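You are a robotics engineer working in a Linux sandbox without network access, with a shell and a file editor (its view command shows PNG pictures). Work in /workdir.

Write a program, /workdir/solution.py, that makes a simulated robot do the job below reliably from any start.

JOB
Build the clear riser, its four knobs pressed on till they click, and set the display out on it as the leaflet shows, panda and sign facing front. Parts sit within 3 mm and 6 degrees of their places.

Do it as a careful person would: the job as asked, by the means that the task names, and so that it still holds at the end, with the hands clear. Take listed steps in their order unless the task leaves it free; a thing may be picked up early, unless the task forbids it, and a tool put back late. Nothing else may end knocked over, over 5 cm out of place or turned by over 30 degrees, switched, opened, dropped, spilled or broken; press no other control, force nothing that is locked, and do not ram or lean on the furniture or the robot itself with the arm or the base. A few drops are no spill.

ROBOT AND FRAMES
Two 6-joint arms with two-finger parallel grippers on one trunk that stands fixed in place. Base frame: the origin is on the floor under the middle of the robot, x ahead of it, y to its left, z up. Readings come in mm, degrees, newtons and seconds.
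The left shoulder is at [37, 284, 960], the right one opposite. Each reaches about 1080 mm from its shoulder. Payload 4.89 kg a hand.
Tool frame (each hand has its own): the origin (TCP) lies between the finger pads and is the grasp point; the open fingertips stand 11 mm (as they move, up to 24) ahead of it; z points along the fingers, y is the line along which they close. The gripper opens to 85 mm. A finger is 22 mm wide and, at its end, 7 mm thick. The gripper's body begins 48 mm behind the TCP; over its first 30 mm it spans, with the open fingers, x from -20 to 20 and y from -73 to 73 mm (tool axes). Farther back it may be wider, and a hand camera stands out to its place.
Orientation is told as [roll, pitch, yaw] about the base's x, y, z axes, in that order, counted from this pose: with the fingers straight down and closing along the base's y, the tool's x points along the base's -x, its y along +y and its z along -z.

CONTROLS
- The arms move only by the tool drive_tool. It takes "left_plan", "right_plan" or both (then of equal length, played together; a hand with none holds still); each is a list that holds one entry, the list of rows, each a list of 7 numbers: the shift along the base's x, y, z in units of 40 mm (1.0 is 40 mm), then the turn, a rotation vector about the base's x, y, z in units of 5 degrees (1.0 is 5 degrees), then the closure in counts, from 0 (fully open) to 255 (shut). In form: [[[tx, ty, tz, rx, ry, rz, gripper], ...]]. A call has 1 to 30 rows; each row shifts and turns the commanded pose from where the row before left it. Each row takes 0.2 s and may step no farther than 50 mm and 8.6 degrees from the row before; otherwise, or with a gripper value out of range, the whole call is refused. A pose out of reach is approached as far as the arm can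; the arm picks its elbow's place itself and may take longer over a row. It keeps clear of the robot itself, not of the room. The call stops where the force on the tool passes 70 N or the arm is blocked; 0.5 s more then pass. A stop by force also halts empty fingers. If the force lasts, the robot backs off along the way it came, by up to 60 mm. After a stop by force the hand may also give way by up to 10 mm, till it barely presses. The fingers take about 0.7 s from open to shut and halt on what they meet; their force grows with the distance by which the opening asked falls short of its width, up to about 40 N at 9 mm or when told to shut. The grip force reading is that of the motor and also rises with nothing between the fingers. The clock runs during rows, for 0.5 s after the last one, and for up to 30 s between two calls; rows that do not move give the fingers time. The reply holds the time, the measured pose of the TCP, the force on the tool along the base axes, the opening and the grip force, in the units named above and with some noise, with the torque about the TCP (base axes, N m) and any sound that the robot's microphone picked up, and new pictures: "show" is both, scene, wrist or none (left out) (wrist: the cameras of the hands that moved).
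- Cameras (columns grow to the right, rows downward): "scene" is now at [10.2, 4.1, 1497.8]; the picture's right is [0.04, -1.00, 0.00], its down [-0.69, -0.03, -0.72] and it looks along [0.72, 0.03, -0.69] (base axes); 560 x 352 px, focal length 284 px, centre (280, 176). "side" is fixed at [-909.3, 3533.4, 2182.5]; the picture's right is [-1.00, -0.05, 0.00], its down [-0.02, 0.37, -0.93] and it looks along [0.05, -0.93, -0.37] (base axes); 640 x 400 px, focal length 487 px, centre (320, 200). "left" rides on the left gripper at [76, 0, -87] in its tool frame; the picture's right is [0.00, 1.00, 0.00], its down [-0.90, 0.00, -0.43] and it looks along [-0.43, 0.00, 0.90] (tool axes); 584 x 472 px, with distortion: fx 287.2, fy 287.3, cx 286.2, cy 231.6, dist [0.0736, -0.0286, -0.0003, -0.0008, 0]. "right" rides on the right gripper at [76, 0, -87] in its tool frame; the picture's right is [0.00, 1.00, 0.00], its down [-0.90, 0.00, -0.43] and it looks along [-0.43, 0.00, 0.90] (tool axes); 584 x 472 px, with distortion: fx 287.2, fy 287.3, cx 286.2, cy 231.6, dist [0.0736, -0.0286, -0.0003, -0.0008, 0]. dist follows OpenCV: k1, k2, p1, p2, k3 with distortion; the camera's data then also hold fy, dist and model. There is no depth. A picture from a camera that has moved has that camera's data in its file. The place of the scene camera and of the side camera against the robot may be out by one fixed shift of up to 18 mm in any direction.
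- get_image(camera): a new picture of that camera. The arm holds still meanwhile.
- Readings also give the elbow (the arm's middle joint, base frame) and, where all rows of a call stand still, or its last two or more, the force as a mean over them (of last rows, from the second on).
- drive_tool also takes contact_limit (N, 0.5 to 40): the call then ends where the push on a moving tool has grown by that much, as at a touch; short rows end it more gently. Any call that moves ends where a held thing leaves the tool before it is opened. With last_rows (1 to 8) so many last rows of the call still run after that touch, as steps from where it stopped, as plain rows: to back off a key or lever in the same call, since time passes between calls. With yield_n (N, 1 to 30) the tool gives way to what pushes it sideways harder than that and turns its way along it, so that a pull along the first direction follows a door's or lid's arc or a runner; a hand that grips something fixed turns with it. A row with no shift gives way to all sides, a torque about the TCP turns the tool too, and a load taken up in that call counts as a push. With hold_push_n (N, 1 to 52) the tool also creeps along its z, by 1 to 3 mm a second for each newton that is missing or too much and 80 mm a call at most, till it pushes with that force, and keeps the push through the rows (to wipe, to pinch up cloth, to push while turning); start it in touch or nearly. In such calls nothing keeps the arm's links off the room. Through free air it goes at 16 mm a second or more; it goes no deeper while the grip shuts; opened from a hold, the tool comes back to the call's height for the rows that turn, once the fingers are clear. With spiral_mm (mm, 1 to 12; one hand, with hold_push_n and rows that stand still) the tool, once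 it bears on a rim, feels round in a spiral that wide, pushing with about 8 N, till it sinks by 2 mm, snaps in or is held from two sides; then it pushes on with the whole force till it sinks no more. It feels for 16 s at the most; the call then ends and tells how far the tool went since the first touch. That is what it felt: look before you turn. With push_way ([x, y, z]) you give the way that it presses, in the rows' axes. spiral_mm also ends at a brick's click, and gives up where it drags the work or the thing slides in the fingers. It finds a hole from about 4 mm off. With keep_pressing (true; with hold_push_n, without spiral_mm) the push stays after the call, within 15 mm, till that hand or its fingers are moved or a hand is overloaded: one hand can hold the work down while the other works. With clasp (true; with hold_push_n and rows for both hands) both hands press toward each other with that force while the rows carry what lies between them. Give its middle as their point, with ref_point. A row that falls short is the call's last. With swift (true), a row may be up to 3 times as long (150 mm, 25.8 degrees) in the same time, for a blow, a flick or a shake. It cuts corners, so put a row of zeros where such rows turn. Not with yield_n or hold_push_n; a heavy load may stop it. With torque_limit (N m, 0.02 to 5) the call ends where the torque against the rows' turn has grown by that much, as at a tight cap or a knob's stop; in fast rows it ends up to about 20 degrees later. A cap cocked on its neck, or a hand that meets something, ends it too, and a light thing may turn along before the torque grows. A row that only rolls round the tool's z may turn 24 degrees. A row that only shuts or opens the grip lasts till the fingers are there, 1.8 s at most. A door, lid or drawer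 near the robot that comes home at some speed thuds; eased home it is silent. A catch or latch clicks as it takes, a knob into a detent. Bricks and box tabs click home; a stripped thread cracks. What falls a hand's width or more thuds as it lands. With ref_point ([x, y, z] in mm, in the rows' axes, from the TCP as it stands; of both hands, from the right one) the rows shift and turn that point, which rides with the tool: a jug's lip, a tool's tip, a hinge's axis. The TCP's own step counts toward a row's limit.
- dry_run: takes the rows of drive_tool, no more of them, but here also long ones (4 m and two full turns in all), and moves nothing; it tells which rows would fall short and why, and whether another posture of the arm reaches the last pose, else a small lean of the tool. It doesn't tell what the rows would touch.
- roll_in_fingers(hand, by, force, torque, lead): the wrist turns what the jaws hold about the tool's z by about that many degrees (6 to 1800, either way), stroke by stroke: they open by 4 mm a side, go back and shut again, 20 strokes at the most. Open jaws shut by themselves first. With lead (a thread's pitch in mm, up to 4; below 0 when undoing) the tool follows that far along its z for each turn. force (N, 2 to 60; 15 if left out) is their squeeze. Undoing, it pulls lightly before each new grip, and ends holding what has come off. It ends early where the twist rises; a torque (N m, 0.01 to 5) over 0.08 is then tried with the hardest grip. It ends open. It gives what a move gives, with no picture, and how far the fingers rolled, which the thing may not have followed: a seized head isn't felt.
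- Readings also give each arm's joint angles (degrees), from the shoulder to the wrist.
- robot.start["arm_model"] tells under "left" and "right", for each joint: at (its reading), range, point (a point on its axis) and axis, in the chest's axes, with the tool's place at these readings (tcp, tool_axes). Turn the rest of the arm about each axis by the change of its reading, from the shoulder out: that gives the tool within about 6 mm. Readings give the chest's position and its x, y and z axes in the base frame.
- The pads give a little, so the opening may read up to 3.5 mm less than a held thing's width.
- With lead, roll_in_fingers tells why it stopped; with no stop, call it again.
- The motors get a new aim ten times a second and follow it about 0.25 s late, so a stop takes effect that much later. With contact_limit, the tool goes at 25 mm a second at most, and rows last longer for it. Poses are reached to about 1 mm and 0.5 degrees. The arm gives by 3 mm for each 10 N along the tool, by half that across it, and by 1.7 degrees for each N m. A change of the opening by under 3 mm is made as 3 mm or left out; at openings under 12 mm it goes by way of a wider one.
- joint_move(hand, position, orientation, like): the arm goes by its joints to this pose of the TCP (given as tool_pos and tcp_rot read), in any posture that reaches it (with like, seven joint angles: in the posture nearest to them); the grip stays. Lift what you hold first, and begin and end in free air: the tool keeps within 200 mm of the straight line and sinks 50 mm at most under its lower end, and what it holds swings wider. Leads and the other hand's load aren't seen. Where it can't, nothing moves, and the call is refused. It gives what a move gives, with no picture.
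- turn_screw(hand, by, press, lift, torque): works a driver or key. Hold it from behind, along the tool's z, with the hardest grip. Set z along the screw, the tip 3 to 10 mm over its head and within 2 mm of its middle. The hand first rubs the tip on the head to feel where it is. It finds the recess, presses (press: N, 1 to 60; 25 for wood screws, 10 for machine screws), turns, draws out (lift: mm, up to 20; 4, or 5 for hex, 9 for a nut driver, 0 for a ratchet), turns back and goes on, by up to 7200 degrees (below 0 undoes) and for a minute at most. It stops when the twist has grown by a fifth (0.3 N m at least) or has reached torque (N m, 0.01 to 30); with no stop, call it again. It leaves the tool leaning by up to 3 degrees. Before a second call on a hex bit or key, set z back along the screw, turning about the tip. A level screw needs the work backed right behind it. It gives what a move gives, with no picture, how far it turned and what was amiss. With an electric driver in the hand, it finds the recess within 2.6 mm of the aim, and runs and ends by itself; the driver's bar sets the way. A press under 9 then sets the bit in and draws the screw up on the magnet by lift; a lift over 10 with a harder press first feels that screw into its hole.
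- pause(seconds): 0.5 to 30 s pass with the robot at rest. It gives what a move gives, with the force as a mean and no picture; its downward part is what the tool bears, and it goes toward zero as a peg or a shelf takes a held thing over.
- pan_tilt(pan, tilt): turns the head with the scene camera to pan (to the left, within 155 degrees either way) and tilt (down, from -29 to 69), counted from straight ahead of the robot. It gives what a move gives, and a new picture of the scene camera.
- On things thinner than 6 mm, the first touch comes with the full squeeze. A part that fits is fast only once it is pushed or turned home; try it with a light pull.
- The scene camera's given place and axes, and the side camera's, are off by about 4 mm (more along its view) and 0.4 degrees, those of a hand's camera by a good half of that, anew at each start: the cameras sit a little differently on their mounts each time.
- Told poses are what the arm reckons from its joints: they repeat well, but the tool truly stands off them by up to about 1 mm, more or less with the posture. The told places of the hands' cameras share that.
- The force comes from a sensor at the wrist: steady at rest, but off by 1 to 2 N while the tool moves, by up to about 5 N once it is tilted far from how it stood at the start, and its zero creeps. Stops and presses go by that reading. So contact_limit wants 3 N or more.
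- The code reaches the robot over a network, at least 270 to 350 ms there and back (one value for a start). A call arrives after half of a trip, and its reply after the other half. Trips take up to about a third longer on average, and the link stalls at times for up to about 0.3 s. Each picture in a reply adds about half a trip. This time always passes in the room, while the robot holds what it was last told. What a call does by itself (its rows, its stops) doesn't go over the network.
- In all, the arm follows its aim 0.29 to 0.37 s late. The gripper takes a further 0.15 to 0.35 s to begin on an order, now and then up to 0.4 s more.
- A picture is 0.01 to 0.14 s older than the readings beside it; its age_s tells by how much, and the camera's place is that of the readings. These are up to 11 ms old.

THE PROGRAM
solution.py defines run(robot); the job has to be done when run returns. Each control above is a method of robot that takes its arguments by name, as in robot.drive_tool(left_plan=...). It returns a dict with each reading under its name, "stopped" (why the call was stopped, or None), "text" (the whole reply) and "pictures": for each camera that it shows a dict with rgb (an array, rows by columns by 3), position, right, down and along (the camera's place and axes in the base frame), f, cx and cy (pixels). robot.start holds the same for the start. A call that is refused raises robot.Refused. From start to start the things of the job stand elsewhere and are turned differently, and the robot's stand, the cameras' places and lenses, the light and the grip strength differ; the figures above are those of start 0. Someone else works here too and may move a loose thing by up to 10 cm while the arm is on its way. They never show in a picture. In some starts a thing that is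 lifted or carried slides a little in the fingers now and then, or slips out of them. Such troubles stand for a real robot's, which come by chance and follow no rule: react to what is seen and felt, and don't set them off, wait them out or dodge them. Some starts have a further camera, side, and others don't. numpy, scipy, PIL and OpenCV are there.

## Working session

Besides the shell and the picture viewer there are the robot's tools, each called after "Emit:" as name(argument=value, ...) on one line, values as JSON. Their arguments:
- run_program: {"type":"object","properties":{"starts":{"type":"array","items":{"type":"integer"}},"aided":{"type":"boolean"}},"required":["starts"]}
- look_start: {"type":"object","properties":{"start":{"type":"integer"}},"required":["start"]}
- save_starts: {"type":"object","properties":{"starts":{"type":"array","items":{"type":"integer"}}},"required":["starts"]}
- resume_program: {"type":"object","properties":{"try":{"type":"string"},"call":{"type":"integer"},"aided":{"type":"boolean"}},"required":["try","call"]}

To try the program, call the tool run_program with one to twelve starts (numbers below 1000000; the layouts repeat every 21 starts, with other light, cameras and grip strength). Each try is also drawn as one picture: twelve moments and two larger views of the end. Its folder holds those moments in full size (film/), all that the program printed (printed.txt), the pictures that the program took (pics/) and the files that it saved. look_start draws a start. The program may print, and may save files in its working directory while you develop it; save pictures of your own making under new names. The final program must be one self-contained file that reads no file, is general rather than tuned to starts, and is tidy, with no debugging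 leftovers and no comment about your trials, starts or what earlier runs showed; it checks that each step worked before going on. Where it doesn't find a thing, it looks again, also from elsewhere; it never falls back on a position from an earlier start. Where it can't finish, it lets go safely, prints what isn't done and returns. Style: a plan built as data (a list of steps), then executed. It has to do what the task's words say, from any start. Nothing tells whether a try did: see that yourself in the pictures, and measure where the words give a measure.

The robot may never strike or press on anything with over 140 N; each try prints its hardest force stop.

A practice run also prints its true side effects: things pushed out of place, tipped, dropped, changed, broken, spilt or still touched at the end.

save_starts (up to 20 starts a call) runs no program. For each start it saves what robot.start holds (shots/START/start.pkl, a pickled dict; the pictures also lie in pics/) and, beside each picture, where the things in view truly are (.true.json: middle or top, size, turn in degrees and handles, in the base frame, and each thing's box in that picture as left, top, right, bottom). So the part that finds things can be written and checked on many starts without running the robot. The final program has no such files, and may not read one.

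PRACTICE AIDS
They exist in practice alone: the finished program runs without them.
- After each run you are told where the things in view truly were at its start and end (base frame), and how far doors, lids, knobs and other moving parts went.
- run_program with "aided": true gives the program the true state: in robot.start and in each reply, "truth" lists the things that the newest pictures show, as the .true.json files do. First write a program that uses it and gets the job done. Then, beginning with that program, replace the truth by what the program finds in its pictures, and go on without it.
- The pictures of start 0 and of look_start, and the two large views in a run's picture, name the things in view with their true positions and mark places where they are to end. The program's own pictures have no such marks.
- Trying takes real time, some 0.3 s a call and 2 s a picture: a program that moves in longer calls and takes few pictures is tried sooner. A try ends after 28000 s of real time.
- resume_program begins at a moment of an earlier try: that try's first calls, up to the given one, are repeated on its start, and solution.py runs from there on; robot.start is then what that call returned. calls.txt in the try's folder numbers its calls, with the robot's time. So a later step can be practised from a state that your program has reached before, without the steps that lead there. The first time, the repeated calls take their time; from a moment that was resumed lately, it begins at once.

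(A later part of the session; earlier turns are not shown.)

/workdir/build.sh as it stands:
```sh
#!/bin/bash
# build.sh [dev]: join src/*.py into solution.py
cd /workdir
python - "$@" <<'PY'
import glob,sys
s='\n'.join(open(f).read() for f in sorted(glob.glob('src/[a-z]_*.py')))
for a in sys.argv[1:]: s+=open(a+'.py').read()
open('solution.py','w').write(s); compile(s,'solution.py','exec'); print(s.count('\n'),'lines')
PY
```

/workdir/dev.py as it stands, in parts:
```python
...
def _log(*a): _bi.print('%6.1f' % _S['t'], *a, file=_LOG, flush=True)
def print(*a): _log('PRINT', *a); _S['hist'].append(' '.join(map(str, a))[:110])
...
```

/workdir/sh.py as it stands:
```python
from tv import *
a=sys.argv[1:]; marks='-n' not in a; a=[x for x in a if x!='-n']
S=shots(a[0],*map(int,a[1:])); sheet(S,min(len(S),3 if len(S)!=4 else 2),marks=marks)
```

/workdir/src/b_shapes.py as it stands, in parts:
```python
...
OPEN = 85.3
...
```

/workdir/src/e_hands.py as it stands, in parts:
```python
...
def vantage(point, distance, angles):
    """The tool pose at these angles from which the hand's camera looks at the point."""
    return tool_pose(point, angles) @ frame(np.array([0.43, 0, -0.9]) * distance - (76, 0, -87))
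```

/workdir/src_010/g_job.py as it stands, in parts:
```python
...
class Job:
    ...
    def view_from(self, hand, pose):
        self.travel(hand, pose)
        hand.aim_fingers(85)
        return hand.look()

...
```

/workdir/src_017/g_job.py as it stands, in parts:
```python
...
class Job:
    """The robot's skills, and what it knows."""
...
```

```bash
cd /workdir && awk '/STEP stand post 1/,/STEP stand post 2/' runs/055_start175/log.txt | head -42 | cut -c1-210; echo ...; awk '/STEP stand post 1/,/STEP stand post 2/' runs/055_start175/log.txt | grep -vE '^ *[0-9.]+ +#' | tail -42 | cut -c1-200; echo; awk '/STEP stand post 4/,/STEP stand the sign/' runs/055_start175/log.txt | grep -vE '^ *[0-9.]+ +#' | cut -c1-200
```

```text
 179.3 STEP stand post 1 in the plinth call 73
 179.3   plan post upright [907.  306.9 745. ] -> [879.9 178.7 747. ] L c0.3 w15 o30 | lean 0 roll -44 spare 66 | lean 0 roll -38 spare 66 0.4s
 185.1   #74 l 17 d [136.4 401.   -4.3] g 165  -> [907.9, 307.3, 907.5] F [0.1, -0.4, 0.1] w 30.0 0.0 
 185.1   look p029_take_l 
 185.1   confirm rack True n 391 share 0.73 like 0.97 [904.7 378.9 740. ] 92.5 no truth
 187.0   #76 l 2 d [-0.1 -0.3  0. ] g 165  -> [907.8, 307.0, 907.8] F [0.0, -0.6, 0.0] w 30.0 0.1 
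 191.7   #77 l 19 d [  0.   -0.  -88.3] g 165 {'contact_limit': 6} -> [907.5, 307.0, 819.1] F [-0.1, -0.2, 0.5] w 30.0 0.0 
 193.9   #78 l 4 d [0. 0. 0.] g 246  -> [907.5, 307.0, 819.2] F [0.0, 0.1, 0.8] w 14.8 32.8 
 198.2   #79 l 16 d [ -27.8 -128.1   67. ] g 246  -> [879.0, 178.7, 886.3] F [0.1, 0.2, -0.6] w 14.8 32.1 
 198.2   look p030_set_down_l held err [ 0.2 -0.5 22.8] yaw -0.0 tilt 0.1/1
 198.2   confirm plinth True n 242 share 0.80 like 0.85 [805.2  17.  740. ] -90.6 err [-0.9  0.   0. ] yaw 0.4 tilt 0.0/0
 200.0   #81 l 2 d [1.2 0.8 0. ] g 246  -> [880.4, 179.8, 886.4] F [-0.5, 0.1, -0.5] w 14.8 32.3 
 202.4   #82 l 25 d [ -0.2  -0.3 -67.2] g 246 {'contact_limit': 4} -> [880.4, 179.9, 856.8] F [0.2, -0.5, 1.3] w 14.8 32.7 stopped in row 8: TOUCH
 204.3   #83 l 5 d [0. 0. 0.] g 246 {'hold_push_n': 8} -> [880.5, 179.8, 856.7] F [-1.0, 0.0, 7.7] w 14.8 33.6 
 205.6   #84 l 2 d [0.  0.  1.4] g 246  -> [880.5, 179.8, 856.7] F [-0.2, 0.1, 4.5] w 14.8 32.6 
 206.9   #85 l 2 d [ 0.  0. 19.] g 246  -> [880.8, 179.5, 873.4] F [-0.6, -0.1, 0.1] w 7.6 15.8 
 208.2   #86 l 2 d [3.7 4.2 0. ] g 246  -> [884.4, 184.0, 873.7] F [-1.3, -1.0, 0.2] w 8.0 28.6 
 209.8   #87 l 29 d [  0.1  -0.3 -41.5] g 246 {'contact_limit': 4} -> [884.1, 183.7, 873.7] F [-0.5, -0.4, 0.0] w 8.0 28.0 stopped in row 4: TOUCH
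 211.1   #88 l 2 d [0. 0. 5.] g 246  -> [884.3, 183.0, 878.2] F [-0.8, -1.2, -1.2] w 8.0 28.0 
 212.3   #89 l 2 d [-4.1 -3.5  0. ] g 246  -> [880.4, 180.9, 878.8] F [0.0, 0.0, -0.7] w 7.6 28.2 
 214.6   #90 l 15 d [ -0.2  -1.4 -20.1] g 246 {'contact_limit': 4} -> [880.6, 179.0, 873.5] F [-0.2, 0.1, 0.6] w 7.6 27.5 stopped in row 7: TOUCH
 216.5   #91 l 5 d [0. 0. 0.] g 246 {'hold_push_n': 8} -> [880.8, 178.9, 873.5] F [-1.1, 0.5, 7.1] w 7.6 27.9 
 217.8   #92 l 2 d [0.  0.  1.3] g 246  -> [880.8, 178.9, 873.5] F [-0.9, 0.3, 5.5] w 7.6 28.1 
 219.1   #93 l 2 d [0.  0.  0.9] g 246  -> [880.9, 178.9, 873.5] F [-0.6, 0.3, 4.1] w 7.6 27.8 
 220.3   #94 l 2 d [0.  0.  5.2] g 246  -> [881.0, 179.2, 876.4] F [-0.3, 0.2, -0.6] w 7.6 27.9 
 221.6   #95 l 2 d [0.6 0.3 0. ] g 246  -> [881.0, 179.2, 876.4] F [-0.2, 0.3, -0.7] w 7.6 28.2 
 223.7   #96 l 13 d [  0.6   0.3 -17.7] g 246 {'contact_limit': 4} -> [881.1, 179.7, 873.8] F [-0.2, 0.3, 0.6] w 7.6 28.1 stopped in row 6: TOUCH
 225.5   #97 l 5 d [0. 0. 0.] g 246 {'hold_push_n': 8} -> [881.8, 179.2, 873.6] F [-0.9, 0.3, 7.3] w 7.6 27.7 
 226.8   #98 l 2 d [0.  0.  1.3] g 246  -> [881.8, 179.1, 873.6] F [-0.8, 0.4, 6.0] w 7.6 28.1 
 228.1   #99 l 2 d [0. 0. 1.] g 246  -> [881.9, 179.1, 873.6] F [-0.7, 0.5, 4.0] w 7.6 28.2 
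 229.4   #100 l 2 d [0.  0.  5.1] g 246  -> [881.7, 179.1, 876.4] F [-0.4, 0.0, -0.7] w 7.6 28.1 
 230.7   #101 l 2 d [-0.8  1.6  0. ] g 246  -> [881.0, 181.3, 876.2] F [0.4, -0.7, -0.9] w 7.6 28.0 
 232.7   #102 l 13 d [ -0.1  -0.6 -17.5] g 246 {'contact_limit': 4} -> [881.1, 180.3, 873.6] F [0.5, -0.3, 0.5] w 7.6 28.1 stopped in row 6: TOUCH
 234.6   #103 l 5 d [0. 0. 0.] g 246 {'hold_push_n': 8} -> [881.2, 180.1, 873.6] F [-0.5, 0.2, 7.3] w 7.6 28.2 
 235.9   #104 l 2 d [0.  0.  1.3] g 246  -> [881.3, 180.1, 873.6] F [-0.4, 0.2, 5.8] w 7.6 27.6 
 237.1   #105 l 2 d [0. 0. 1.] g 246  -> [880.2, 180.0, 873.4] F [0.3, -0.1, 4.6] w 7.6 28.4 
 238.4   #106 l 2 d [0.  0.  5.3] g 246  -> [880.4, 181.0, 876.4] F [-0.3, -0.3, -0.9] w 7.6 27.7 
 239.7   #107 l 2 d [-0.9 -0.3  0. ] g 246  -> [880.3, 179.9, 877.1] F [-0.2, 0.5, -0.8] w 7.6 28.1 
 241.7   #108 l 13 d [ -0.8   0.8 -18.4] g 246 {'contact_limit': 4} -> [879.3, 181.1, 873.5] F [0.1, -0.1, 0.3] w 7.6 28.2 stopped in row 6: TOUCH
 243.6   #109 l 5 d [0. 0. 0.] g 246 {'hold_push_n': 8} -> [879.2, 180.7, 873.4] F [0.3, -0.6, 6.9] w 7.6 28.5 
 244.8   #110 l 2 d [0.  0.  1.2] g 246  -> [879.5, 180.5, 873.5] F [-0.6, -0.4, 5.6] w 7.6 28.5 
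 246.1   #111 l 2 d [0.  0.  0.9] g 246  -> [879.1, 181.0, 873.6] F [-0.4, -0.8, 4.1] w 7.6 28.3 
...
 830.9   refine post n 33 share 0.21 change [ 1.  -5.3  4.6] [-2.7 -3.5  1. ] err [ -2.1 -28.8   8. ] yaw -0.0 tilt 27.1/0
 830.9   refine post n 40 share 0.23 change [-0.9 -3.6  2.9] [-3.8 -0.7  0.4] err [ -7.2 -27.1   6. ] yaw -0.0 tilt 27.9/0
 830.9   refine post n 82 share 0.34 change [-2.4 -1.5 -3.2] [ 2.7  0.4 -6. ] err [-11.  -32.2   2.5] yaw 0.0 tilt 21.5/0
 830.9   refine post n 70 share 0.28 change [ 2.4 -2.7  2.8] [-0.6 -3.6 -1.4] err [-16.1 -34.9   6.2] yaw -0.0 tilt 27.1/0
 830.9   refine post n 77 share 0.31 change [1.7 1.3 5. ] [ 2.6 -1.7  1. ] err [-19.1 -39.6   9.5] yaw -0.0 tilt 24.5/0
 830.9   refine post n 64 share 0.26 change [-4.1  4.4 -1.6] [ 2.4  3.7 -0.4] err [-21.9 -41.4   4.7] yaw -0.0 tilt 19.9/0
 830.9   refine post n 50 share 0.20 change [-3.8 -6.4  2.9] [-3.2  2.6 -2.3] err [-34.2   4.6  44.6] yaw -0.0 tilt 21.6/90
 830.9   refine post n 57 share 0.23 change [-0.2  3.  -1.6] [ 3.6  2.4 -0.1] err [-29.8   1.1  39.5] yaw -0.0 tilt 23.1/90
 830.9   refine post n 58 share 0.24 change [-2.6  0.6 -1. ] [ 2.   2.9 -0. ] err [-29.1  -5.3  40.2] yaw -0.0 tilt 22.8/90
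 830.9   refine post n 47 share 0.19 change [-2.  -3.   1.3] [ 1.1 -1.5  1.1] err [-28.4 -13.1  41.3] yaw 0.0 tilt 25.8/90
 830.9   refine post n 34 share 0.14 change [-4.7 -1.6  1.7] [1.3 1.6 0.5] err [-23.6 -15.1  42.2] yaw -0.0 tilt 24.5/90
 830.9   refine post n 37 share 0.15 change [-0.4  1.8 -5.6] [3.8 2.6 0.4] err [-12.8 -15.9  33.8] yaw -0.0 tilt 27.3/90
 830.9   refine post n 34 share 0.13 change [-0.7  1.5 -6.4] [4.  0.9 0.2] err [ -8.7 -16.9  32.6] yaw -0.0 tilt 28.0/90
 830.9   refine post n 35 share 0.14 change [ 5.5 -2.4 -9.6] [-1.6  0.8  0.1] err [  3.3 -14.9  31.7] yaw -0.0 tilt 22.7/90
 830.9   refine post n 25 share 0.12 change [ 4.  -1.5 -0.9] [3.2 2.2 0.4] err [  8.6 -15.7  38.2] yaw -0.0 tilt 27.9/90
 830.9   refine post n 49 share 0.28 change [-1.  -2.3 -2.8] [ 5.1 10.9 10.3] err [ 18.3 -10.1  32.2] yaw 0.0 tilt 35.8/90
 830.9   refine post n 46 share 0.26 change [-2.7 -2.2 -3.9] [-1.7  6.3 -0.3] err [13.4 -3.5 34.6] yaw -0.0 tilt 29.1/90
 830.9   refine post n 37 share 0.21 change [-4.3 -2.6 -2.5] [-0.2  3.2  0.7] err [11.4  0.8 36.9] yaw -0.0 tilt 27.1/90
 842.7   look p037_lookouts_l 
 846.5   look p038_lookouts_l 
 850.2   look p039_lookouts_l 
 850.2   discover post True lying 0 like 0.57 [872.6 341.4 761.4] -49.8 err [-8.5 -1.  13. ] yaw 0.0 tilt 73.0/90 0.7s
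 858.3   look p040_examine_l 
 862.9   look p041_examine_l 
 867.5   look p042_examine_l 
 872.0   look p043_examine_l 
 872.0   identify post True lying 0 [871.2 336.8 765.4] -139.6 err [-1.  -0.1  0.1] yaw 0.0 tilt 90.3/90 0.8s
 872.0   plan post lying 0 [871.2 336.8 765.4] -> [660.  526.6 747.5] L c1.8 w15 o30 | lean 6 roll -40 spare 36 | lean 5 roll -106 spare 329 0.2s
 907.2   look p044_examine_l 
 911.8   look p045_examine_l 
 916.4   look p046_examine_l 
 920.9   look p047_examine_l 
 920.9   identify post True lying 0 [659.3 526.6 747.5] -90.0 err [-0.7 -0.   0.5] yaw 0.0 tilt 90.0/90 1.0s
 920.9   plan post upright [904.5 357.1 745. ] -> [880.5 179.2 747. ] L c0.3 w15 o30 | lean 0 roll 42 spare 74 | lean 0 roll 37 spare 65 0.4s
 927.5   look p048_take_l 
 927.5   confirm rack True n 267 share 0.89 like 0.95 [903.6 381.  740. ] 92.0 no truth
 941.1   look p049_set_down_l held err [-0.8 -0.2  0.6] yaw -0.0 tilt 0.1/0
 941.1   confirm plinth True n 70 share 0.69 like 1.00 [805.2  16.5 740. ] -90.6 err [-0.9 -0.5  0. ] yaw 0.4 tilt 0.0/0
 952.8   look p050_check_l 
 952.8   confirm plinth True n 163 share 0.80 like 0.97 [805.1  16.2 740. ] -90.6 err [-1.  -0.8  0. ] yaw 0.4 tilt 0.0/0
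 952.8   confirm post True n 92 share 0.84 like 0.02 [880.  178.2 747. ] 74.4 err [-1.  -0.8  0.6] yaw -0.0 tilt 0.0/0
 952.8 STEP stand post 2 in the plinth call 526

1065.5 STEP stand post 4 in the plinth call 579
1065.5   plan post lying 0 [659.3 526.6 747.5] -> [ 801.2 -146.1  747. ] L c12.2 w15 o30 | lean 45 roll -93 spare 321 | lean 45 roll -67 spare 91 0.3s
1088.7   look p057_set_down_l held err [-0.5  1.3 -0.3] yaw -0.0 tilt 0.1/1
1088.7   confirm plinth True n 225 share 0.66 like 0.11 [805.6  14.1 740. ] -90.6 err [-0.5 -2.9  0. ] yaw 0.4 tilt 0.0/0
1198.1   look p058_check_l 
1198.1   confirm plinth True n 225 share 0.55 like 0.17 [805.3  14.6 740. ] -90.6 err [-0.8 -2.4  0. ] yaw 0.4 tilt 0.0/0
1198.1   confirm post True n 134 share 0.78 like 0.00 [ 801.1 -145.6  747. ] -90.6 err [0.1 0.4 0.6] yaw -0.0 tilt 0.0/0
1198.1 STEP stand the sign in its slot call 655
```

```bash
cd /workdir && cat > peek.py <<'EOF'

def _run(robot):
    robot.start = robot.pause(seconds=0.5); job = Job(robot); _S['job'] = job
    h = job.hands[1]; h.asked = OPEN
    for p, d, ang in (((820, 190, 770), 330, (0, -10, 0)), ((820, 190, 770), 300, (0, -25, -80)), ((820, 170, 770), 300, (0, -25, -20))):
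        job.view_from(h, vantage(np.array(p, float), d, ang))
        _log('TRUTH', [(o['name'], o['centre'], o.get('yaw'), o.get('tilt')) for o in _S['truth'] if 'knob' in o['name'] or 'post' in o['name']])
    print('peeked')
EOF
./build.sh dev peek
```

```text
2299 lines
```

Emit:
resume_program(try="054_start175", call=272, aided=true)

```text
start 175: the program ran to its end; ended at 747 s after 8 calls; force stops 0; side effects: none; picture: runs/056_start175/film.png
truly, at the start (base frame, mm): riser plinth middle [865.0, -21.0, 756.0], turned -91.0 degrees; riser post middle [902.0, 451.0, 801.0], turned -87.0 degrees; riser post middle [904.0, 403.0, 801.0], turned -87.0 degrees; riser post middle [907.0, 355.0, 801.0], turned -87.0 degrees; riser post middle [909.0, 307.0, 801.0], turned -87.0 degrees; clear riser deck middle [678.0, 46.0, 755.0], turned -94.0 degrees; small cocoa tub middle [788.0, -397.0, 784.0], turned -48.0 degrees; small cocoa tub middle [656.0, -419.0, 784.0], turned -171.0 degrees; panda ornament middle [871.0, -351.0, 780.0], turned 104.0 degrees; oblong sweet dish middle [1058.0, -297.0, 750.0], turned 175.0 degrees; foil truffle middle [943.0, -277.0, 750.0], turned -143.0 degrees; foil truffle middle [1013.0, -386.0, 750.0], turned -180.0 degrees; foil truffle middle [912.0, -417.0, 750.0], turned -93.0 degrees; roast sample tin middle [694.0, 343.0, 771.0], turned 82.0 degrees; roast sample tin middle [696.0, 276.0, 771.0], turned -31.0 degrees; roast sample tin middle [807.0, 493.0, 771.0], turned -12.0 degrees
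truly, at the end (base frame, mm): riser plinth middle [806.0, 18.0, 756.0], turned -91.0 degrees; riser post middle [802.0, -145.0, 803.0], turned -121.0 degrees; riser post middle [804.0, 182.0, 804.0], turned -106.0 degrees; riser post middle [878.0, -145.0, 803.0], turned -151.0 degrees; riser post middle [881.0, 181.0, 803.0], turned -90.0 degrees; clear riser deck middle [841.0, 19.0, 860.0], turned -91.0 degrees; small cocoa tub middle [788.0, -397.0, 784.0], turned -48.0 degrees; small cocoa tub middle [656.0, -419.0, 784.0], turned -171.0 degrees; panda ornament middle [871.0, -351.0, 780.0], turned 104.0 degrees; oblong sweet dish middle [1058.0, -297.0, 750.0], turned 175.0 degrees; foil truffle middle [943.0, -277.0, 750.0], turned -143.0 degrees; foil truffle middle [1013.0, -386.0, 750.0], turned -180.0 degrees; foil truffle middle [912.0, -417.0, 750.0], turned -93.0 degrees; roast sample tin middle [747.0, 144.0, 777.0], turned 66.0 degrees; roast sample tin middle [748.0, 74.0, 777.0], turned -46.0 degrees; roast sample tin middle [746.0, 3.0, 777.0], turned -57.0 degrees
0 setbacks; ['peeked']
```

```bash
cd /workdir && grep TRUTH runs/056_start175/log.txt | cut -c1-700; python sh.py 056_start175 1 2 3; python - <<'EOF'
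from PIL import Image
print(Image.open('/workdir/v/a.png').size)
EOF
cat src/b_shapes.py
```

```text
 737.7 TRUTH [('riser post', [802.0, -145.0, 803.0], -121.0, 0), ('riser post', [804.0, 182.0, 804.0], -106.0, 0), ('riser post', [878.0, -145.0, 803.0], -151.0, 0), ('riser post', [881.0, 181.0, 803.0], -90.0, 0)]
 742.3 TRUTH [('riser post', [802.0, -145.0, 803.0], -121.0, 0), ('riser post', [804.0, 182.0, 804.0], -106.0, 0), ('riser post', [878.0, -145.0, 803.0], -151.0, 0), ('riser post', [881.0, 181.0, 803.0], -90.0, 0)]
 746.1 TRUTH [('riser post', [802.0, -145.0, 803.0], -121.0, 0), ('riser post', [804.0, 182.0, 804.0], -106.0, 0), ('riser post', [878.0, -145.0, 803.0], -151.0, 0), ('riser post', [881.0, 181.0, 803.0], -90.0, 0)]
(1752, 472)

# -------------------------------------------------------------------------------------- shapes
# A thing's origin is the middle of its underside and its front is its own -y side.

@dataclass(eq=False)
class Part:
    """A convex piece of a thing. Its role is "solid", "support" (things may stand on it),
    "print" (a flat patch), "line" (a printed outline) or "clear" (solid, but not to be seen)."""
    colour: str
    points: np.ndarray
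    role: str = "solid"

    @cached_property
    def hull(self):
        return ConvexHull(self.points)

    @cached_property
    def planes(self):
        return np.unique(self.hull.equations.round(4), axis=0)

    def silhouette(self, eye):
        """The two ends of each edge that parts the facets facing the eye from the others."""
        hull = self.hull
        facing = hull.equations[:, :3] @ eye + hull.equations[:, 3] > 0
        facet, corner = np.nonzero(facing[:, None] & ~facing[hull.neighbors])
        return [self.points[hull.simplices[facet, (corner + i) % 3]] for i in (1, 2)]

    def moved(self, pose):
        return Part(self.colour, apply(pose, self.points), self.role)

    def contains(self, points):
        return (points @ self.planes[:, :3].T + self.planes[:, 3]).max(-1) < -0.05

    def crossed(self, starts, ways, first, last):
        """Whether the lines start + t * way pass through the part, for t from first to last."""
        outside = starts @ self.planes[:, :3].T + self.planes[:, 3] + 0.6
        rate = ways @ self.planes[:, :3].T + 1e-9
        crossing = -outside / rate
        enters = np.where(rate < 0, crossing, first).max(-1).clip(min=first)
        return enters < np.where(rate > 0, crossing, last).min(-1).clip(max=last)

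    def surface(self, count):
        """Points spread over the surface, and their normals."""
        if self.role == "line":
            ring = self.points[:len(self.points) // 2]
            points = trace(ring, length(ring - np.roll(ring, 1, 0)).sum() / count)
            return points, np.tile(Z, (len(points), 1))
        corners = self.points[self.hull.simplices]
        area = np.cumsum(length(np.cross(*(corners[:, 1:] - corners[:, :1]).swapaxes(0, 1))))
        facet = np.searchsorted(area, (np.arange(count) + 0.5) / count * area[-1])
        weights = np.random.default_rng(0).dirichlet((1, 1, 1), count)
        return np.einsum("nk,nkd->nd", weights, corners[facet]), self.hull.equations[facet, :3]


def slab(colour, half_x, half_y, bottom, top, at=(0, 0), corner=0.2, role="solid"):
    ring = outline(half_x, half_y, corner) + at
    faces = [np.c_[ring, np.full(len(ring), z)] for z in (top, bottom)]
    return Part(colour, np.vstack(faces), role)


def soft_box(colour, half_x, half_y, bottom, top, radius):
    """A box with all of its edges rounded."""
    insets = [(radius * (1 - np.cos(a)), radius * (1 - np.sin(a))) for a in np.radians([0, 45, 80])]
    slabs = [slab("", half_x - side, half_y - side, bottom + end, top - end, corner=radius - side)
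             for side, end in insets]
    return Part(colour, np.vstack([part.points for part in slabs]))


def lathe(colour, profile, at=(0, 0), role="solid"):
    angles = np.radians(np.arange(0, 360, 15))
    rings = [np.c_[r * np.cos(angles), r * np.sin(angles), np.full(24, z)] for r, z in profile]
    return Part(colour, np.vstack(rings) + (*at, 0), role)


def drum(colour, radius, bottom, top, at=(0, 0), role="solid"):
    return lathe(colour, [(radius, top), (radius, bottom)], at, role)


def egg(colour, centre, radii, turn=(0, 0, 0)):
    ball = lathe(colour, [(np.cos(a), np.sin(a)) for a in np.radians(np.arange(-80, 90, 20))])
    rotation = Rotation.from_euler("xyz", turn, degrees=True).as_matrix()
    return Part(colour, ball.points * radii).moved(frame(centre, rotation))


# The ways of resting, by how far the thing has tipped over and has rolled about its own axis.
RESTS = {"upright": (0, 0), "on its head": (150, 0), "upside down": (180, 0),
         **{f"lying {roll}": (90, roll) for roll in range(0, 360, 45)}}
LYING = list(RESTS)[3:]
PROPPED = 73                # the tilt of a post that lies with one end on the plinth or the rack


@cache
def tipped(rest):
    return about(Y, RESTS[rest][0]) @ about(Z, RESTS[rest][1])


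@dataclass(eq=False)
class Shape:
    """What a kind of thing looks like, and the ways in which it comes to rest on level ground,
    the one in which it is set down first. It looks the same again after a turn by `repeat`."""
    parts: list
    repeat: int = 360
    rests: tuple = ("upright",)

    @cached_property
    def points(self):
        return np.vstack([part.points for part in self.parts])

    @cached_property
    def middle(self):
        return (self.points.min(0) + self.points.max(0)) / 2

    @cached_property
    def radius(self):
        return length(self.points - self.middle).max()

    @cache
    def resting(self, rest):
        """Its pose over the origin when it rests this way: rocked till its weight lies lowest."""
        if rest == "upright":
            return frame()
        pose = about(Y, PROPPED)
        if rest != "propped":
            poses = turned(np.transpose(grid(*[np.arange(-12, 13)] * 2, 0))) @ tipped(rest)
            below = poses[:, 2, :3] @ (self.samples[0].mean(0) - self.points).T
            pose = poses[(below.max(1) + 0.03 * angle_between(poses, tipped(rest))).argmin()]
        pose = pose @ frame(-self.middle)
        return raised(pose, -apply(pose, self.points)[:, 2].min())

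    @cached_property
    def solids(self):
        return [part for part in self.parts if part.role in ("solid", "support")]

    @cached_property
    def samples(self):
        """Points on the visible surface, with their normals and the bits of their colours."""
        coloured = [part for part in self.parts if part.colour]
        total = sum(part.hull.area ** 0.5 for part in coloured)
        found = []
        for part in coloured:
            points, normals = part.surface(int(260 * part.hull.area ** 0.5 / total))
            bare = np.ones(len(points), bool)
            for other in self.parts:
                if other.role not in ("clear", "line"):
                    bare &= ~other.contains(points)
            found.append((points[bare], normals[bare], np.full(bare.sum(), bits_of(part))))
        return [np.concatenate(column) for column in zip(*found)]


POST_HOLES = [(-163, 73.5), (163, 73.5), (-163, -2.5), (163, -2.5)]
SOCKETS = {"yellow": (-125, -60), "orange": (-55, -60), "blue": (15, -60)}
SLOT = (110, -60)
MARKS = {"green tub": (-112, -3.1), "red tub": (-43, -3.1), "panda": (28.1, -3.1),
         "dish": (103.2, -3.1)}
RACK_HOLES = [(x, 0) for x in (-72, -24, 24, 72)]
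PLINTH_TOP, RACK_TOP, DECK_TOP, DISH_FLOOR, SHOULDER = 20, 18, 5, 4, 98


def plinth_shape():
    flat = dict(bottom=PLINTH_TOP - 0.1, top=PLINTH_TOP + 0.1, role="print")
    parts = [slab("wood", 189.8, 94.7, 0, PLINTH_TOP, role="support"),
             slab("brass", 44.8, 8, PLINTH_TOP, PLINTH_TOP + 12, SLOT)]
    parts += [drum("", 3.9, at=at, **flat) for at in POST_HOLES]
    for colour, (x, y) in SOCKETS.items():
        parts += [drum(colour, 19.6, at=(x, y), **flat),
                  slab(colour, 22, 6.8, at=(x, y - 28.1), **flat)]
    return Shape(parts)


def deck_shape():
    line = dict(bottom=DECK_TOP - 0.5, top=DECK_TOP - 0.4, role="line")
    return Shape([slab("line", 30.3, 24.3, at=MARKS["green tub"], corner=4, **line),
                  slab("line", 30.3, 24.3, at=MARKS["red tub"], corner=4, **line),
                  drum("line", 27.4, at=MARKS["panda"], **line),
                  slab("line", 29.3, 51.3, at=MARKS["dish"], corner=4, **line),
                  slab("", 180, 57.5, 0, DECK_TOP, role="clear"),
                  slab("", 148, 2, DECK_TOP, 30, (0, 55.5), role="clear")])


def tin_shape(colour):
    return Shape([drum(colour, 17.6, 0, 49.5), drum(colour, 18.3, 49.5, 61.5),
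                  drum("label", 17.8, 19, 40, role="print")], 15, ("upright", "lying 0"))


def tub_shape(colour):
    return Shape([soft_box(colour, 27.4, 21.3, 0, 84, 3.4), soft_box(colour, 29, 23, 76.6, 88, 3.9),
                  slab("label", 20.1, 21.5, 15.6, 60.8, role="print")],
                 180, ("upright", "lying 0", "lying 90"))


def dish_shape():
    walls = [slab("", 1.5, 48, 0, 20, (x, 0), role="clear") for x in (-26.3, 26.3)]
    walls += [slab("", 25, 1.5, 0, 20, (0, y), role="clear") for y in (-49.3, 49.3)]
    return Shape([slab("rim", 26.5, 49.4, 19.7, 19.8, corner=11, role="line"), *walls,
                  slab("paper glare", 20, 43, 0, DISH_FLOOR - 1, corner=8, role="floor")],
                 180, ("upright", "upside down", "lying 0"))


def panda_shape():
    parts = [drum("lawn", 26.3, 0, 5.5), egg("paper glare", (0, 2.9, 26.4), (20.3, 18, 21.7)),
             egg("paper glare", (0, -0.2, 58.9), (18.7, 16.4, 16.4))]
    for side in (-1, 1):
        parts += [egg("black", (side * 13.1, 0.6, 73.2), (5.6, 2.7, 5.8)),
                  egg("black", (side * 6.3, -13, 59.5), (4.5, 3, 5)),
                  egg("black", (side * 15.1, -6.2, 36.8), (5.8, 12.6, 6), (21.5, 0, -19.5 * side)),
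                  egg("black", (side * 12.4, -14.7, 15.5), (8.2, 10.6, 6.9))]
    return Shape(parts, rests=("upright", *LYING))


def leaflet_shape():
    parts = [slab("paper label", 211, 1.5, 1, 70, role="print"), slab("", 212, 1, 0, 304)]
    return Shape([part.moved(about(X, -29.5)) for part in parts])


SHAPES = {
    "plinth": plinth_shape(),
    "deck": deck_shape(),
    "leaflet": leaflet_shape(),
    "rack": Shape([slab("wood", 95, 25, 0, RACK_TOP, role="support")], repeat=180),
    "holder": Shape([slab("wood", 47, 22, 0, 6), slab("wood", 44.8, 8, 6, 18)], repeat=180),
    "post": Shape([drum("gleam", 3.6, 0, 13), drum("gleam", 7.5, 13, SHOULDER),
                   drum("gleam", 7.5, SHOULDER - 0.1, SHOULDER + 0.1, role="print"),
                   lathe("gleam", [(3.8, SHOULDER), (3.8, 112), (2.6, 113.3)])], 15,
                  ("lying 0", "propped")),
    "sign": Shape([slab("purple", 40, 2, 0, 60)],
                  rests=("lying 270", "lying 90", "upright", "lying 0")),
    "knob": Shape([lathe("brass", [(10, 0), (9.9, 13.5), (9, 16.3), (5.5, 18)]),
                   drum("black", 4, -0.1, 0.1, role="print")],
                  15, ("upright", "lying 0", "upside down")),
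    "dish": dish_shape(),
    "panda": panda_shape(),
    "truffle": Shape([lathe("foil", [(10.6, 0), (10.8, 7), (10.6, 11), (9.3, 14.5), (6.3, 17.3),
                                     (2.5, 19.5)]), drum("foil", 10.6, -0.1, 0.1, role="print")],
                     15, ("upright", "lying 0", "on its head")),
    **{f"{colour} tin": tin_shape(colour) for colour in SOCKETS},
    **{f"{colour} tub": tub_shape(colour) for colour in ("green", "red")},
}
PORTABLE = set(SHAPES) - {"plinth", "deck", "leaflet", "rack", "holder"}
SIGN_IN_HOLDER = frame((0, 0, 6))
SHAPES["sign in holder"] = Shape(
    [SHAPES["sign"].parts[0].moved(SIGN_IN_HOLDER), *SHAPES["holder"].parts], repeat=180)


class Thing:
    """Something on the table. It moves along with the thing that it is `on`, and its `rim` tells
    how deep it sits in a hole of that thing, or over a peg."""

    def __init__(self, kind, pose, on=None, rim=0, lost=False):
        self.kind, self.on, self.rim, self.lost = kind, on, rim, lost
        self.pose, self.misses = pose, 0
        self.measured = False       # whether its yaw is known better than one picture tells it
        self.seats = []             # where it was last bound for, and where it was taken from

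    @property
    def pose(self):
        return self.on.pose @ self.local if self.on else self.local

    @pose.setter
    def pose(self, pose):
        self.local = inverse(self.on.pose) @ pose if self.on else pose

    @property
    def seat(self):
        return Seat(self.on, self.local, self.rim)

    def lose(self):
        self.lost, self.seats = True, [self.seat]

    def turn_toward(self, pose):
        """Where a half turn leaves it looking the same, take the turn nearer to this pose."""
        if self.shape.repeat == 180 and self.rest == "upright":
            self.pose = self.pose @ about(Z, 180 * (angle_between(self.pose, pose) > 90))

    def attach(self, base):
        pose, self.on = self.pose, base
        self.pose = pose

    @property
    def shape(self):
        return SHAPES[self.kind]

    @property
    def centre(self):
        return apply(self.pose, [self.shape.middle])[0]

    @property
    def rest(self):
        up = self.pose[2]
        return max(RESTS, key=lambda rest: tipped(rest)[2] @ up)

    @property
    def lies(self):
        return 0 < RESTS[self.rest][0] < 180

    @property
    def shows_yaw(self):
        return self.shape.repeat > 15 or self.lies

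    @property
    def loose(self):
        return self.kind in PORTABLE and self.on is None

    @property
    def stack(self):
        """The bodies that can shift on their own, from the table up to the one it belongs to."""
        return (self.on.stack if self.on else []) + ([] if self.rim else [self])

    def rides_on(self, other):
        return self is other or (self.on is not None and self.on.rides_on(other))


@dataclass
class Seat:
    """A place for a thing, in the frame of the thing under it or, without one, on the table."""
    base: Thing
    place: np.ndarray
    rim: float = 0

    @property
    def pose(self):
        return self.base.pose @ self.place if self.base else self.place

    def holds(self, thing):
        """Whether the thing sits here, well within what the job allows."""
        miss, repeat = inverse(self.pose) @ thing.pose, thing.shape.repeat
        turn = abs((yaw_of(miss) + repeat / 2) % repeat - repeat / 2) * thing.shows_yaw
        near = length(place_of(miss)) < (3 if thing.kind == "deck" or thing.misses > 1 else 2)
        return thing.on is self.base and near and max(turn, tilt_of(miss)) < 4

    def receive(self, thing):
        thing.on, thing.local, thing.rim, thing.measured = self.base, self.place, self.rim, False


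# --------------------------------------------------------------------------------- the gripper

OPEN = 85.3


def fingertip(opening):
    """How far the fingertips stand ahead of the TCP; they swing forward as they close."""
    return np.sqrt(57.5 ** 2 - (opening / 2 - 5.5) ** 2) - 33


def finger_parts(opening):
    """Pad, back and knuckle of both fingers in the tool frame, from rows of
    (half width, inner y, outer y, z)."""
    y, tip = opening / 2, fingertip(opening)
    pad = [(11, y, y + 7.3, tip), (11, y, y + 7.3, tip - 37.5)]
    back = [(8, y + 7, y + 11, tip - 6), (8, y + 7, y + 12.7, tip - 8),
            (11, y + 7, y + 14, tip - 37.5)]
    knuckle = [(13.5, y + 3, y + 14, tip - 37.5), (19.5, y + 2, y + 31, tip - 49),
               (19.5, 8, 62 + y / 4, -75)]
    return [Part("", np.array([(sx * half, sy * edge, z) for half, *edges, z in rows
                               for edge in edges for sx in (-1, 1)]))
            for rows in (pad, back, knuckle) for sy in (-1, 1)]


PALM = slab("", 22, 30, -80, -49)
WRIST = [drum("", 42, -150, -80), slab("", 30, 26, -125, -72, (72, 0)),
         slab("", 12, 26, -120, -68, (-48, 0))]
FOREARM = drum("", 62, -300, -150)
```

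View /workdir/v/a.png

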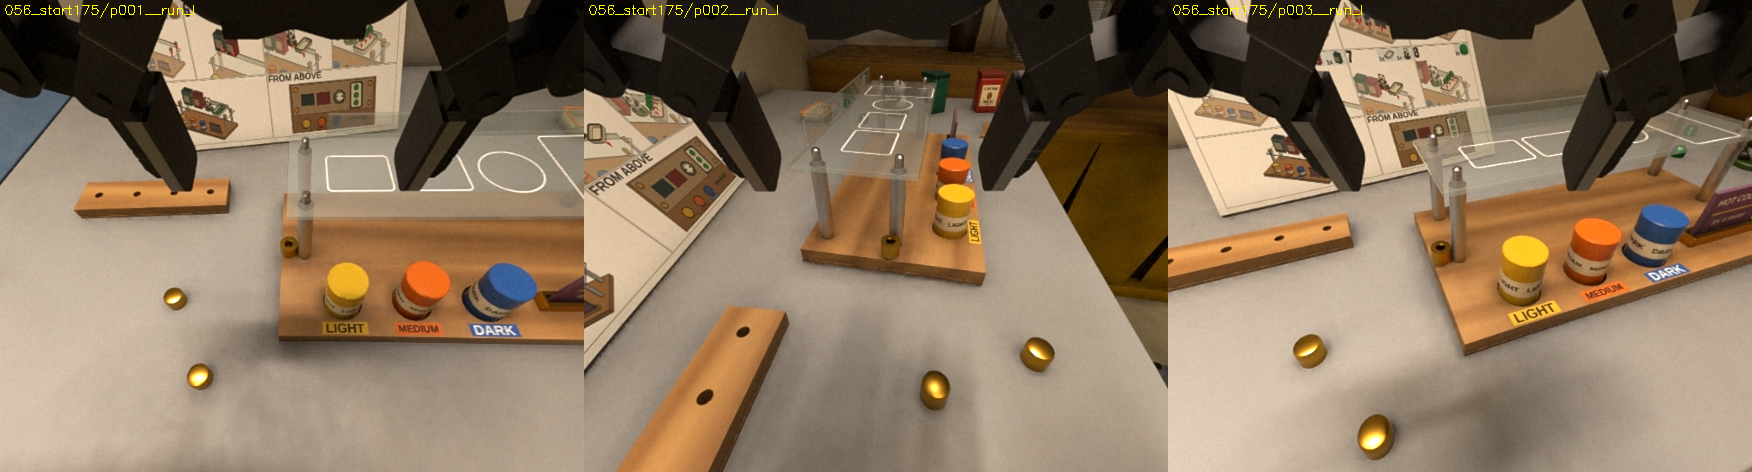

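```bash
cd /workdir && grep -nE "held err" runs/055_start175/log.txt | head -8 | cut -c1-170; awk '/look p031/,0' runs/055_start175/log.txt | head -22 | cut -c1-190; echo; awk '/look p057/,/look p058/' runs/055_start175/log.txt | grep -E "contact_limit" | cut -c1-190; sed -n 1,200p src/a_geometry.py | grep -nE "^def |^[A-Z]" ; cat ed.py; sed -n 1,80p fall.py
```

```text
138: 198.2   look p030_set_down_l held err [ 0.2 -0.5 22.8] yaw -0.0 tilt 0.1/1
264: 385.7   look p031_set_down_l held err [ 0.8  0.4 12.6] yaw 0.0 tilt 0.4/1
389: 575.8   look p032_set_down_l held err [ 3.2 -2.1 -0.6] yaw 0.0 tilt 0.2/6
517: 775.8   look p033_set_down_l held err [11.5 -9.5 -4.1] yaw 0.0 tilt 0.2/19
717: 941.1   look p049_set_down_l held err [-0.8 -0.2  0.6] yaw -0.0 tilt 0.1/0
736: 976.7   look p052_set_down_l held err [-1.2  1.2 -0. ] yaw 0.0 tilt 0.5/1
781:1053.0   look p055_set_down_l held err [-0.9  0.2 -0.1] yaw -0.0 tilt 0.4/0
799:1088.7   look p057_set_down_l held err [-0.5  1.3 -0.3] yaw -0.0 tilt 0.1/1
 385.7   look p031_set_down_l held err [ 0.8  0.4 12.6] yaw 0.0 tilt 0.4/1
 385.7   confirm plinth True n 268 share 0.78 like 0.83 [805.4  17.  740. ] -90.6 err [-0.7 -0.   0. ] yaw 0.4 tilt 0.0/0
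 387.5   #205 l 2 d [-0.1 -0.5  0. ] g 246  -> [880.4, 178.5, 900.1] F [0.4, 0.0, -1.1] w 7.6 28.2 
 389.3   #206 l 20 d [ -0.1   0.9 -41.4] g 246 {'contact_limit': 4} -> [880.8, 179.4, 885.7] F [0.8, -0.3, 0.8] w 7.6 27.6 stopped in row 5: TOUCH
 391.2   #207 l 5 d [0. 0. 0.] g 246 {'hold_push_n': 8} -> [880.9, 179.3, 885.7] F [0.2, -0.1, 7.4] w 7.6 27.3 
 392.5   #208 l 2 d [0.  0.  1.4] g 246  -> [880.3, 179.2, 885.7] F [0.7, -0.3, 5.2] w 7.6 27.7 
 393.8   #209 l 2 d [0.  0.  0.8] g 246  -> [880.5, 179.2, 885.7] F [0.2, -0.3, 3.9] w 7.6 28.3 
 395.0   #210 l 2 d [ 0.  0. 19.] g 246  -> [880.5, 179.3, 902.2] F [-0.2, -0.4, -1.2] w 7.6 28.1 
 396.3   #211 l 2 d [4.1 4.3 0. ] g 246  -> [884.7, 184.0, 902.2] F [-0.7, -0.5, -0.6] w 7.6 27.7 
 400.1   #212 l 22 d [ -0.1  -0.4 -30.5] g 246 {'contact_limit': 4} -> [884.2, 183.6, 885.7] F [0.0, -0.5, 0.6] w 7.6 27.7 stopped in row 15: TOUCH
 401.4   #213 l 2 d [0. 0. 5.] g 246  -> [884.2, 183.5, 890.7] F [0.0, 0.3, -1.2] w 7.6 28.0 
 402.7   #214 l 2 d [-3.9 -4.1  0. ] g 246  -> [879.9, 179.5, 890.4] F [0.0, 0.2, -1.0] w 7.6 28.3 
 405.1   #215 l 15 d [  0.4  -0.1 -19.7] g 246 {'contact_limit': 4} -> [880.8, 179.3, 885.7] F [0.3, -0.3, 0.2] w 7.6 27.9 stopped in row 8: TOUCH
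 407.0   #216 l 5 d [0. 0. 0.] g 246 {'hold_push_n': 8} -> [881.2, 179.1, 885.7] F [-0.3, -0.5, 8.4] w 7.6 28.2 
 408.2   #217 l 2 d [0.  0.  1.6] g 246  -> [880.8, 179.0, 885.7] F [0.8, -0.2, 5.1] w 7.6 28.4 
 409.5   #218 l 2 d [0.  0.  0.8] g 246  -> [881.0, 179.5, 885.7] F [0.2, -0.9, 3.6] w 7.6 28.0 
 410.8   #219 l 2 d [0. 0. 5.] g 246  -> [881.1, 179.4, 888.6] F [0.2, -0.1, -0.6] w 7.6 28.0 
 412.1   #220 l 2 d [0.6 0.  0. ] g 246  -> [881.2, 179.6, 888.3] F [0.3, -0.1, -0.4] w 7.6 28.1 
 414.2   #221 l 13 d [  0.5  -0.2 -17.6] g 246 {'contact_limit': 4} -> [881.9, 179.1, 885.7] F [0.3, -0.3, 0.3] w 7.6 28.1 stopped in row 6: TOUCH
 416.1   #222 l 5 d [0. 0. 0.] g 246 {'hold_push_n': 8} -> [882.3, 178.8, 885.7] F [-0.3, -0.5, 7.4] w 7.6 27.8 
 417.3   #223 l 2 d [0.  0.  1.4] g 246  -> [881.9, 178.7, 885.7] F [0.6, 0.0, 4.9] w 7.6 27.8 
 418.6   #224 l 2 d [0. 0. 5.] g 246  -> [882.2, 179.9, 887.5] F [0.3, -0.2, -0.8] w 7.6 28.5 

1093.7   #588 l 19 d [ -0.3  -0.  -35.4] g 249 {'contact_limit': 4} -> [801.9, -129.7, 809.7] F [1.1, -1.2, -0.8] w 14.8 32.8 stopped in row 12: TOUCH
1104.2   #594 l 13 d [ -0.5   0.2 -17.6] g 249 {'contact_limit': 4} -> [807.0, -130.4, 809.5] F [-0.4, -0.1, 0.2] w 14.8 32.6 
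1109.0   #597 l 14 d [  0.   -0.  -18.8] g 249 {'contact_limit': 4} -> [801.8, -129.6, 809.7] F [1.1, -0.5, -1.6] w 14.8 33.2 stopped in row 7: TOUCH
1116.5   #602 l 12 d [  0.1  -0.  -15.5] g 249 {'contact_limit': 4} -> [803.0, -129.9, 809.6] F [0.4, -1.0, -0.9] w 14.8 32.9 stopped in row 5: TOUCH
1125.3   #608 l 12 d [ -0.6  -0.6 -16.7] g 249 {'contact_limit': 4} -> [802.3, -129.2, 809.7] F [0.3, -0.9, -0.8] w 14.8 33.1 stopped in row 5: TOUCH
1134.3   #614 l 13 d [  0.2   0.3 -16.8] g 249 {'contact_limit': 4} -> [800.8, -128.0, 809.8] F [0.5, -1.1, -0.6] w 14.8 33.2 stopped in row 6: TOUCH
1141.9   #619 l 13 d [ -0.5  -0.9 -16.7] g 249 {'contact_limit': 4} -> [800.2, -129.7, 809.6] F [0.6, -0.4, -0.7] w 14.8 32.6 stopped in row 5: TOUCH
1151.0   #625 l 13 d [ -0.1   0.2 -16.6] g 249 {'contact_limit': 4} -> [801.1, -131.1, 809.5] F [1.1, -0.6, -1.2] w 14.8 32.9 stopped in row 6: TOUCH
1158.5   #630 l 12 d [ -0.1  -0.  -15.8] g 249 {'contact_limit': 4} -> [802.6, -130.7, 809.4] F [0.0, -0.6, -1.0] w 14.8 33.0 stopped in row 5: TOUCH
1167.5   #636 l 13 d [ -0.2  -0.  -16.3] g 249 {'contact_limit': 4} -> [804.3, -129.7, 809.6] F [0.2, -0.6, -1.2] w 14.8 33.2 stopped in row 6: TOUCH
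1176.5   #642 l 13 d [  0.4   0.2 -16.6] g 249 {'contact_limit': 4} -> [804.4, -129.0, 809.6] F [0.4, -1.2, -1.1] w 14.8 32.8 stopped in row 6: TOUCH
1184.2   #647 l 12 d [ -0.8   0.2 -15.8] g 249 {'contact_limit': 4} -> [802.2, -127.5, 808.8] F [-0.1, -0.8, -2.0] w 14.8 32.8 stopped in row 6: TOUCH
1194.1   #652 l 15 d [  0.2   0.4 -20.5] g 249 {'contact_limit': 4} -> [802.0, -126.6, 796.7] F [0.3, -0.4, -0.5] w 14.8 32.4 stopped in row 15: TOUCH
3:The hand cameras find every part and are calibrated on the deck's printed outlines. The plinth
6:Lengths are in mm, angles in degrees, forces in newtons; poses are 4x4 matrices in the base frame.
21:TABLE = 740.0
22:X, Y, Z = np.eye(3)
36:def length(vectors):
40:def frame(position=(0, 0, 0), rotation=np.eye(3)):
48:def turned(vectors):
55:def about(axis, angles):
59:def level(x, y, z, yaw=0):
63:def raised(poses, height):
67:def nudged(pose, change, pivot=(0, 0, 0)):
72:def apply(poses, points):
76:def place_of(poses):
80:def yaw_of(poses):
84:def tilt_of(poses):
88:def angle_between(first, second):
93:def close(first, second, limit):
98:def wrap(angles):
102:def grid(*axes):
107:def outline(half_x, half_y, corner):
114:def spread_over(spans, spacing):
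122:def trace(corners, spacing):
def sub(f,a,b):
    f=[p for p in __import__('glob').glob('/workdir/src/%s_*.py'%f)][0] if len(f)==1 else f
    s=open(f).read(); assert s.count(a)==1,(f,s.count(a),a); open(f,'w').write(s.replace(a,b))
def between(f,a,z,b):
    """replace from a up to (not including) z"""
    f=[p for p in __import__('glob').glob('/workdir/src/%s_*.py'%f)][0] if len(f)==1 else f
    s=open(f).read(); assert s.count(a)==1,(f,s.count(a),a); i=s.index(a); j=s.index(z,i+1) if z else len(s); open(f,'w').write(s[:i]+b+s[j:])
"""fall.py first last: planning-only recovery after a thing has fallen somewhere along its way"""
from cl import *
import io,contextlib,os
if os.environ.get('PATCH'): exec(open(os.environ['PATCH']).read())
class H:
    def __init__(s,side): s.side=side; s.held=None; s.tool=frame()
    def go(s,poses,stride=0): s.tool=poses[-1]; s.held.pose=s.tool@inverse(s.grasp)
class Mock(Job):
    def __init__(s,sc): s.scene=sc; s.placed={}; s.clicked=set(); s.hands={1:H(1),-1:H(-1)}; s.log=[]
    def use(s,side): return s.hands[side]
    def measure(s,*a): return []
    def see(s,*a): pass
    def examine(s,*a): return True
    def inspect(s,*a): return True
    def view_from(s,*a): pass
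    def release(s,h): h.held=None
    def take(s,t,m):
        h=s.hands[m.side]; h.held,h.grasp=t,m.grasp
        if t.kind=='plinth': s.log.append('tow')
        t.attach(None); t.rim=0; return h
    def carry(s,t,m,seat):
        h=s.take(t,m); h.held=None; s.log.append(t.kind.split()[-1]+('>table' if seat.base is None else '>goal'))
        Seat(seat.base,seat.place@m.spin,seat.rim).receive(t)
    def draw(s,t,shift):
        r=Relief(s.scene.without(t))
        if choose_move(t,t.pose,r,r,[top_of(t.kind,t.rest)]) is None: raise Failure('no way to reach')
        t.pose=frame(shift)@t.pose; s.log.append('draw%.0f'%length(shift))
def cases():
    if os.path.exists('v/cases.pkl'): return pickle.load(open('v/cases.pkl','rb'))
    C={}
    for f in sorted(glob.glob('runs/051_start*/p*_take_*.pkl')+glob.glob('runs/042_start*/p*_take_*.pkl')):
        st=pickle.load(open(f,'rb'))['step']
        if st.split()[0] in('set','lay','stand') and 'deck' not in st: C.setdefault((f.split('/')[1],st),f)
    C=list(C.values()); pickle.dump(C,open('v/cases.pkl','wb')); return C
C=cases()
def play(seed):
    rng=np.random.default_rng(seed); f=C[rng.integers(len(C))]; sc,L,d=state(f); j=Mock(sc)
    j.placed={k:sc.things[i] for k,i in d['placed'].items()}
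    st=next(s for s in PLAN if s.title==d['step']); kind,base,place,rim=st.details
    goal=place_of(sc.one(base).pose@level(*place))
    t=min((t for t in sc.all(kind) if t not in j.placed.values()),key=lambda t:length(t.centre-goal))
    if t.on and t.on.kind=='sign in holder': t.on.kind='holder'
    start=t.centre; t.attach(None); t.rim=0; R=Relief(sc.without(t))
    for _ in range(3000):
        p=start+(goal-start)*rng.random()+np.r_[rng.normal(0,110 if seed>=6000 else 80,2),0]
        rest=rng.choice([r for r in t.shape.rests if r!='propped' and (kind!='dish' or r=='upright')])
        t.pose=level(p[0],p[1],TABLE,rng.uniform(0,360))@t.shape.resting(rest)
        q=apply(t.pose,thing_skin(t.shape)[:,:3]); c=R.cells(q)
        if (R.heights[1,c[:,0],c[:,1]]==0).all() and sc.inland(q).min()>0 and (1030 if seed>=6000 else 1000 if seed>=5000 else 0)<p[0]<1140: break
    if os.environ.get('V'): print(kind,rest,t.centre,t.pose[:3,2],flush=True); j.log=type('L',(list,),dict(append=lambda s,x:(list.append(s,x),sys.stderr.write('%s %s %.0f\n'%(x,t.centre,time.time()-t0)))))()
    at=t.centre; res='ok'; t0=time.time()
    try:
        with contextlib.redirect_stdout(io.StringIO()): j.attempt(Step(st.title,Mock.put,st.details))
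    except Failure as e: res='FAIL '+str(e)
    pl=sc.one('plinth')
    print(seed,res,'|',kind,rest,at[:2].round(),'axis',(t.pose[:2,2]).round(1) if res!='ok' else '','built' if sc.one('deck').on else '','|',' '.join(j.log),'%.0fs'%(time.time()-t0),flush=True)
if __name__=='__main__':
    for seed in ([int(x) for x in sys.argv[2:]] if sys.argv[1]=='l' else range(int(sys.argv[1]),int(sys.argv[2]))): play(seed)
```

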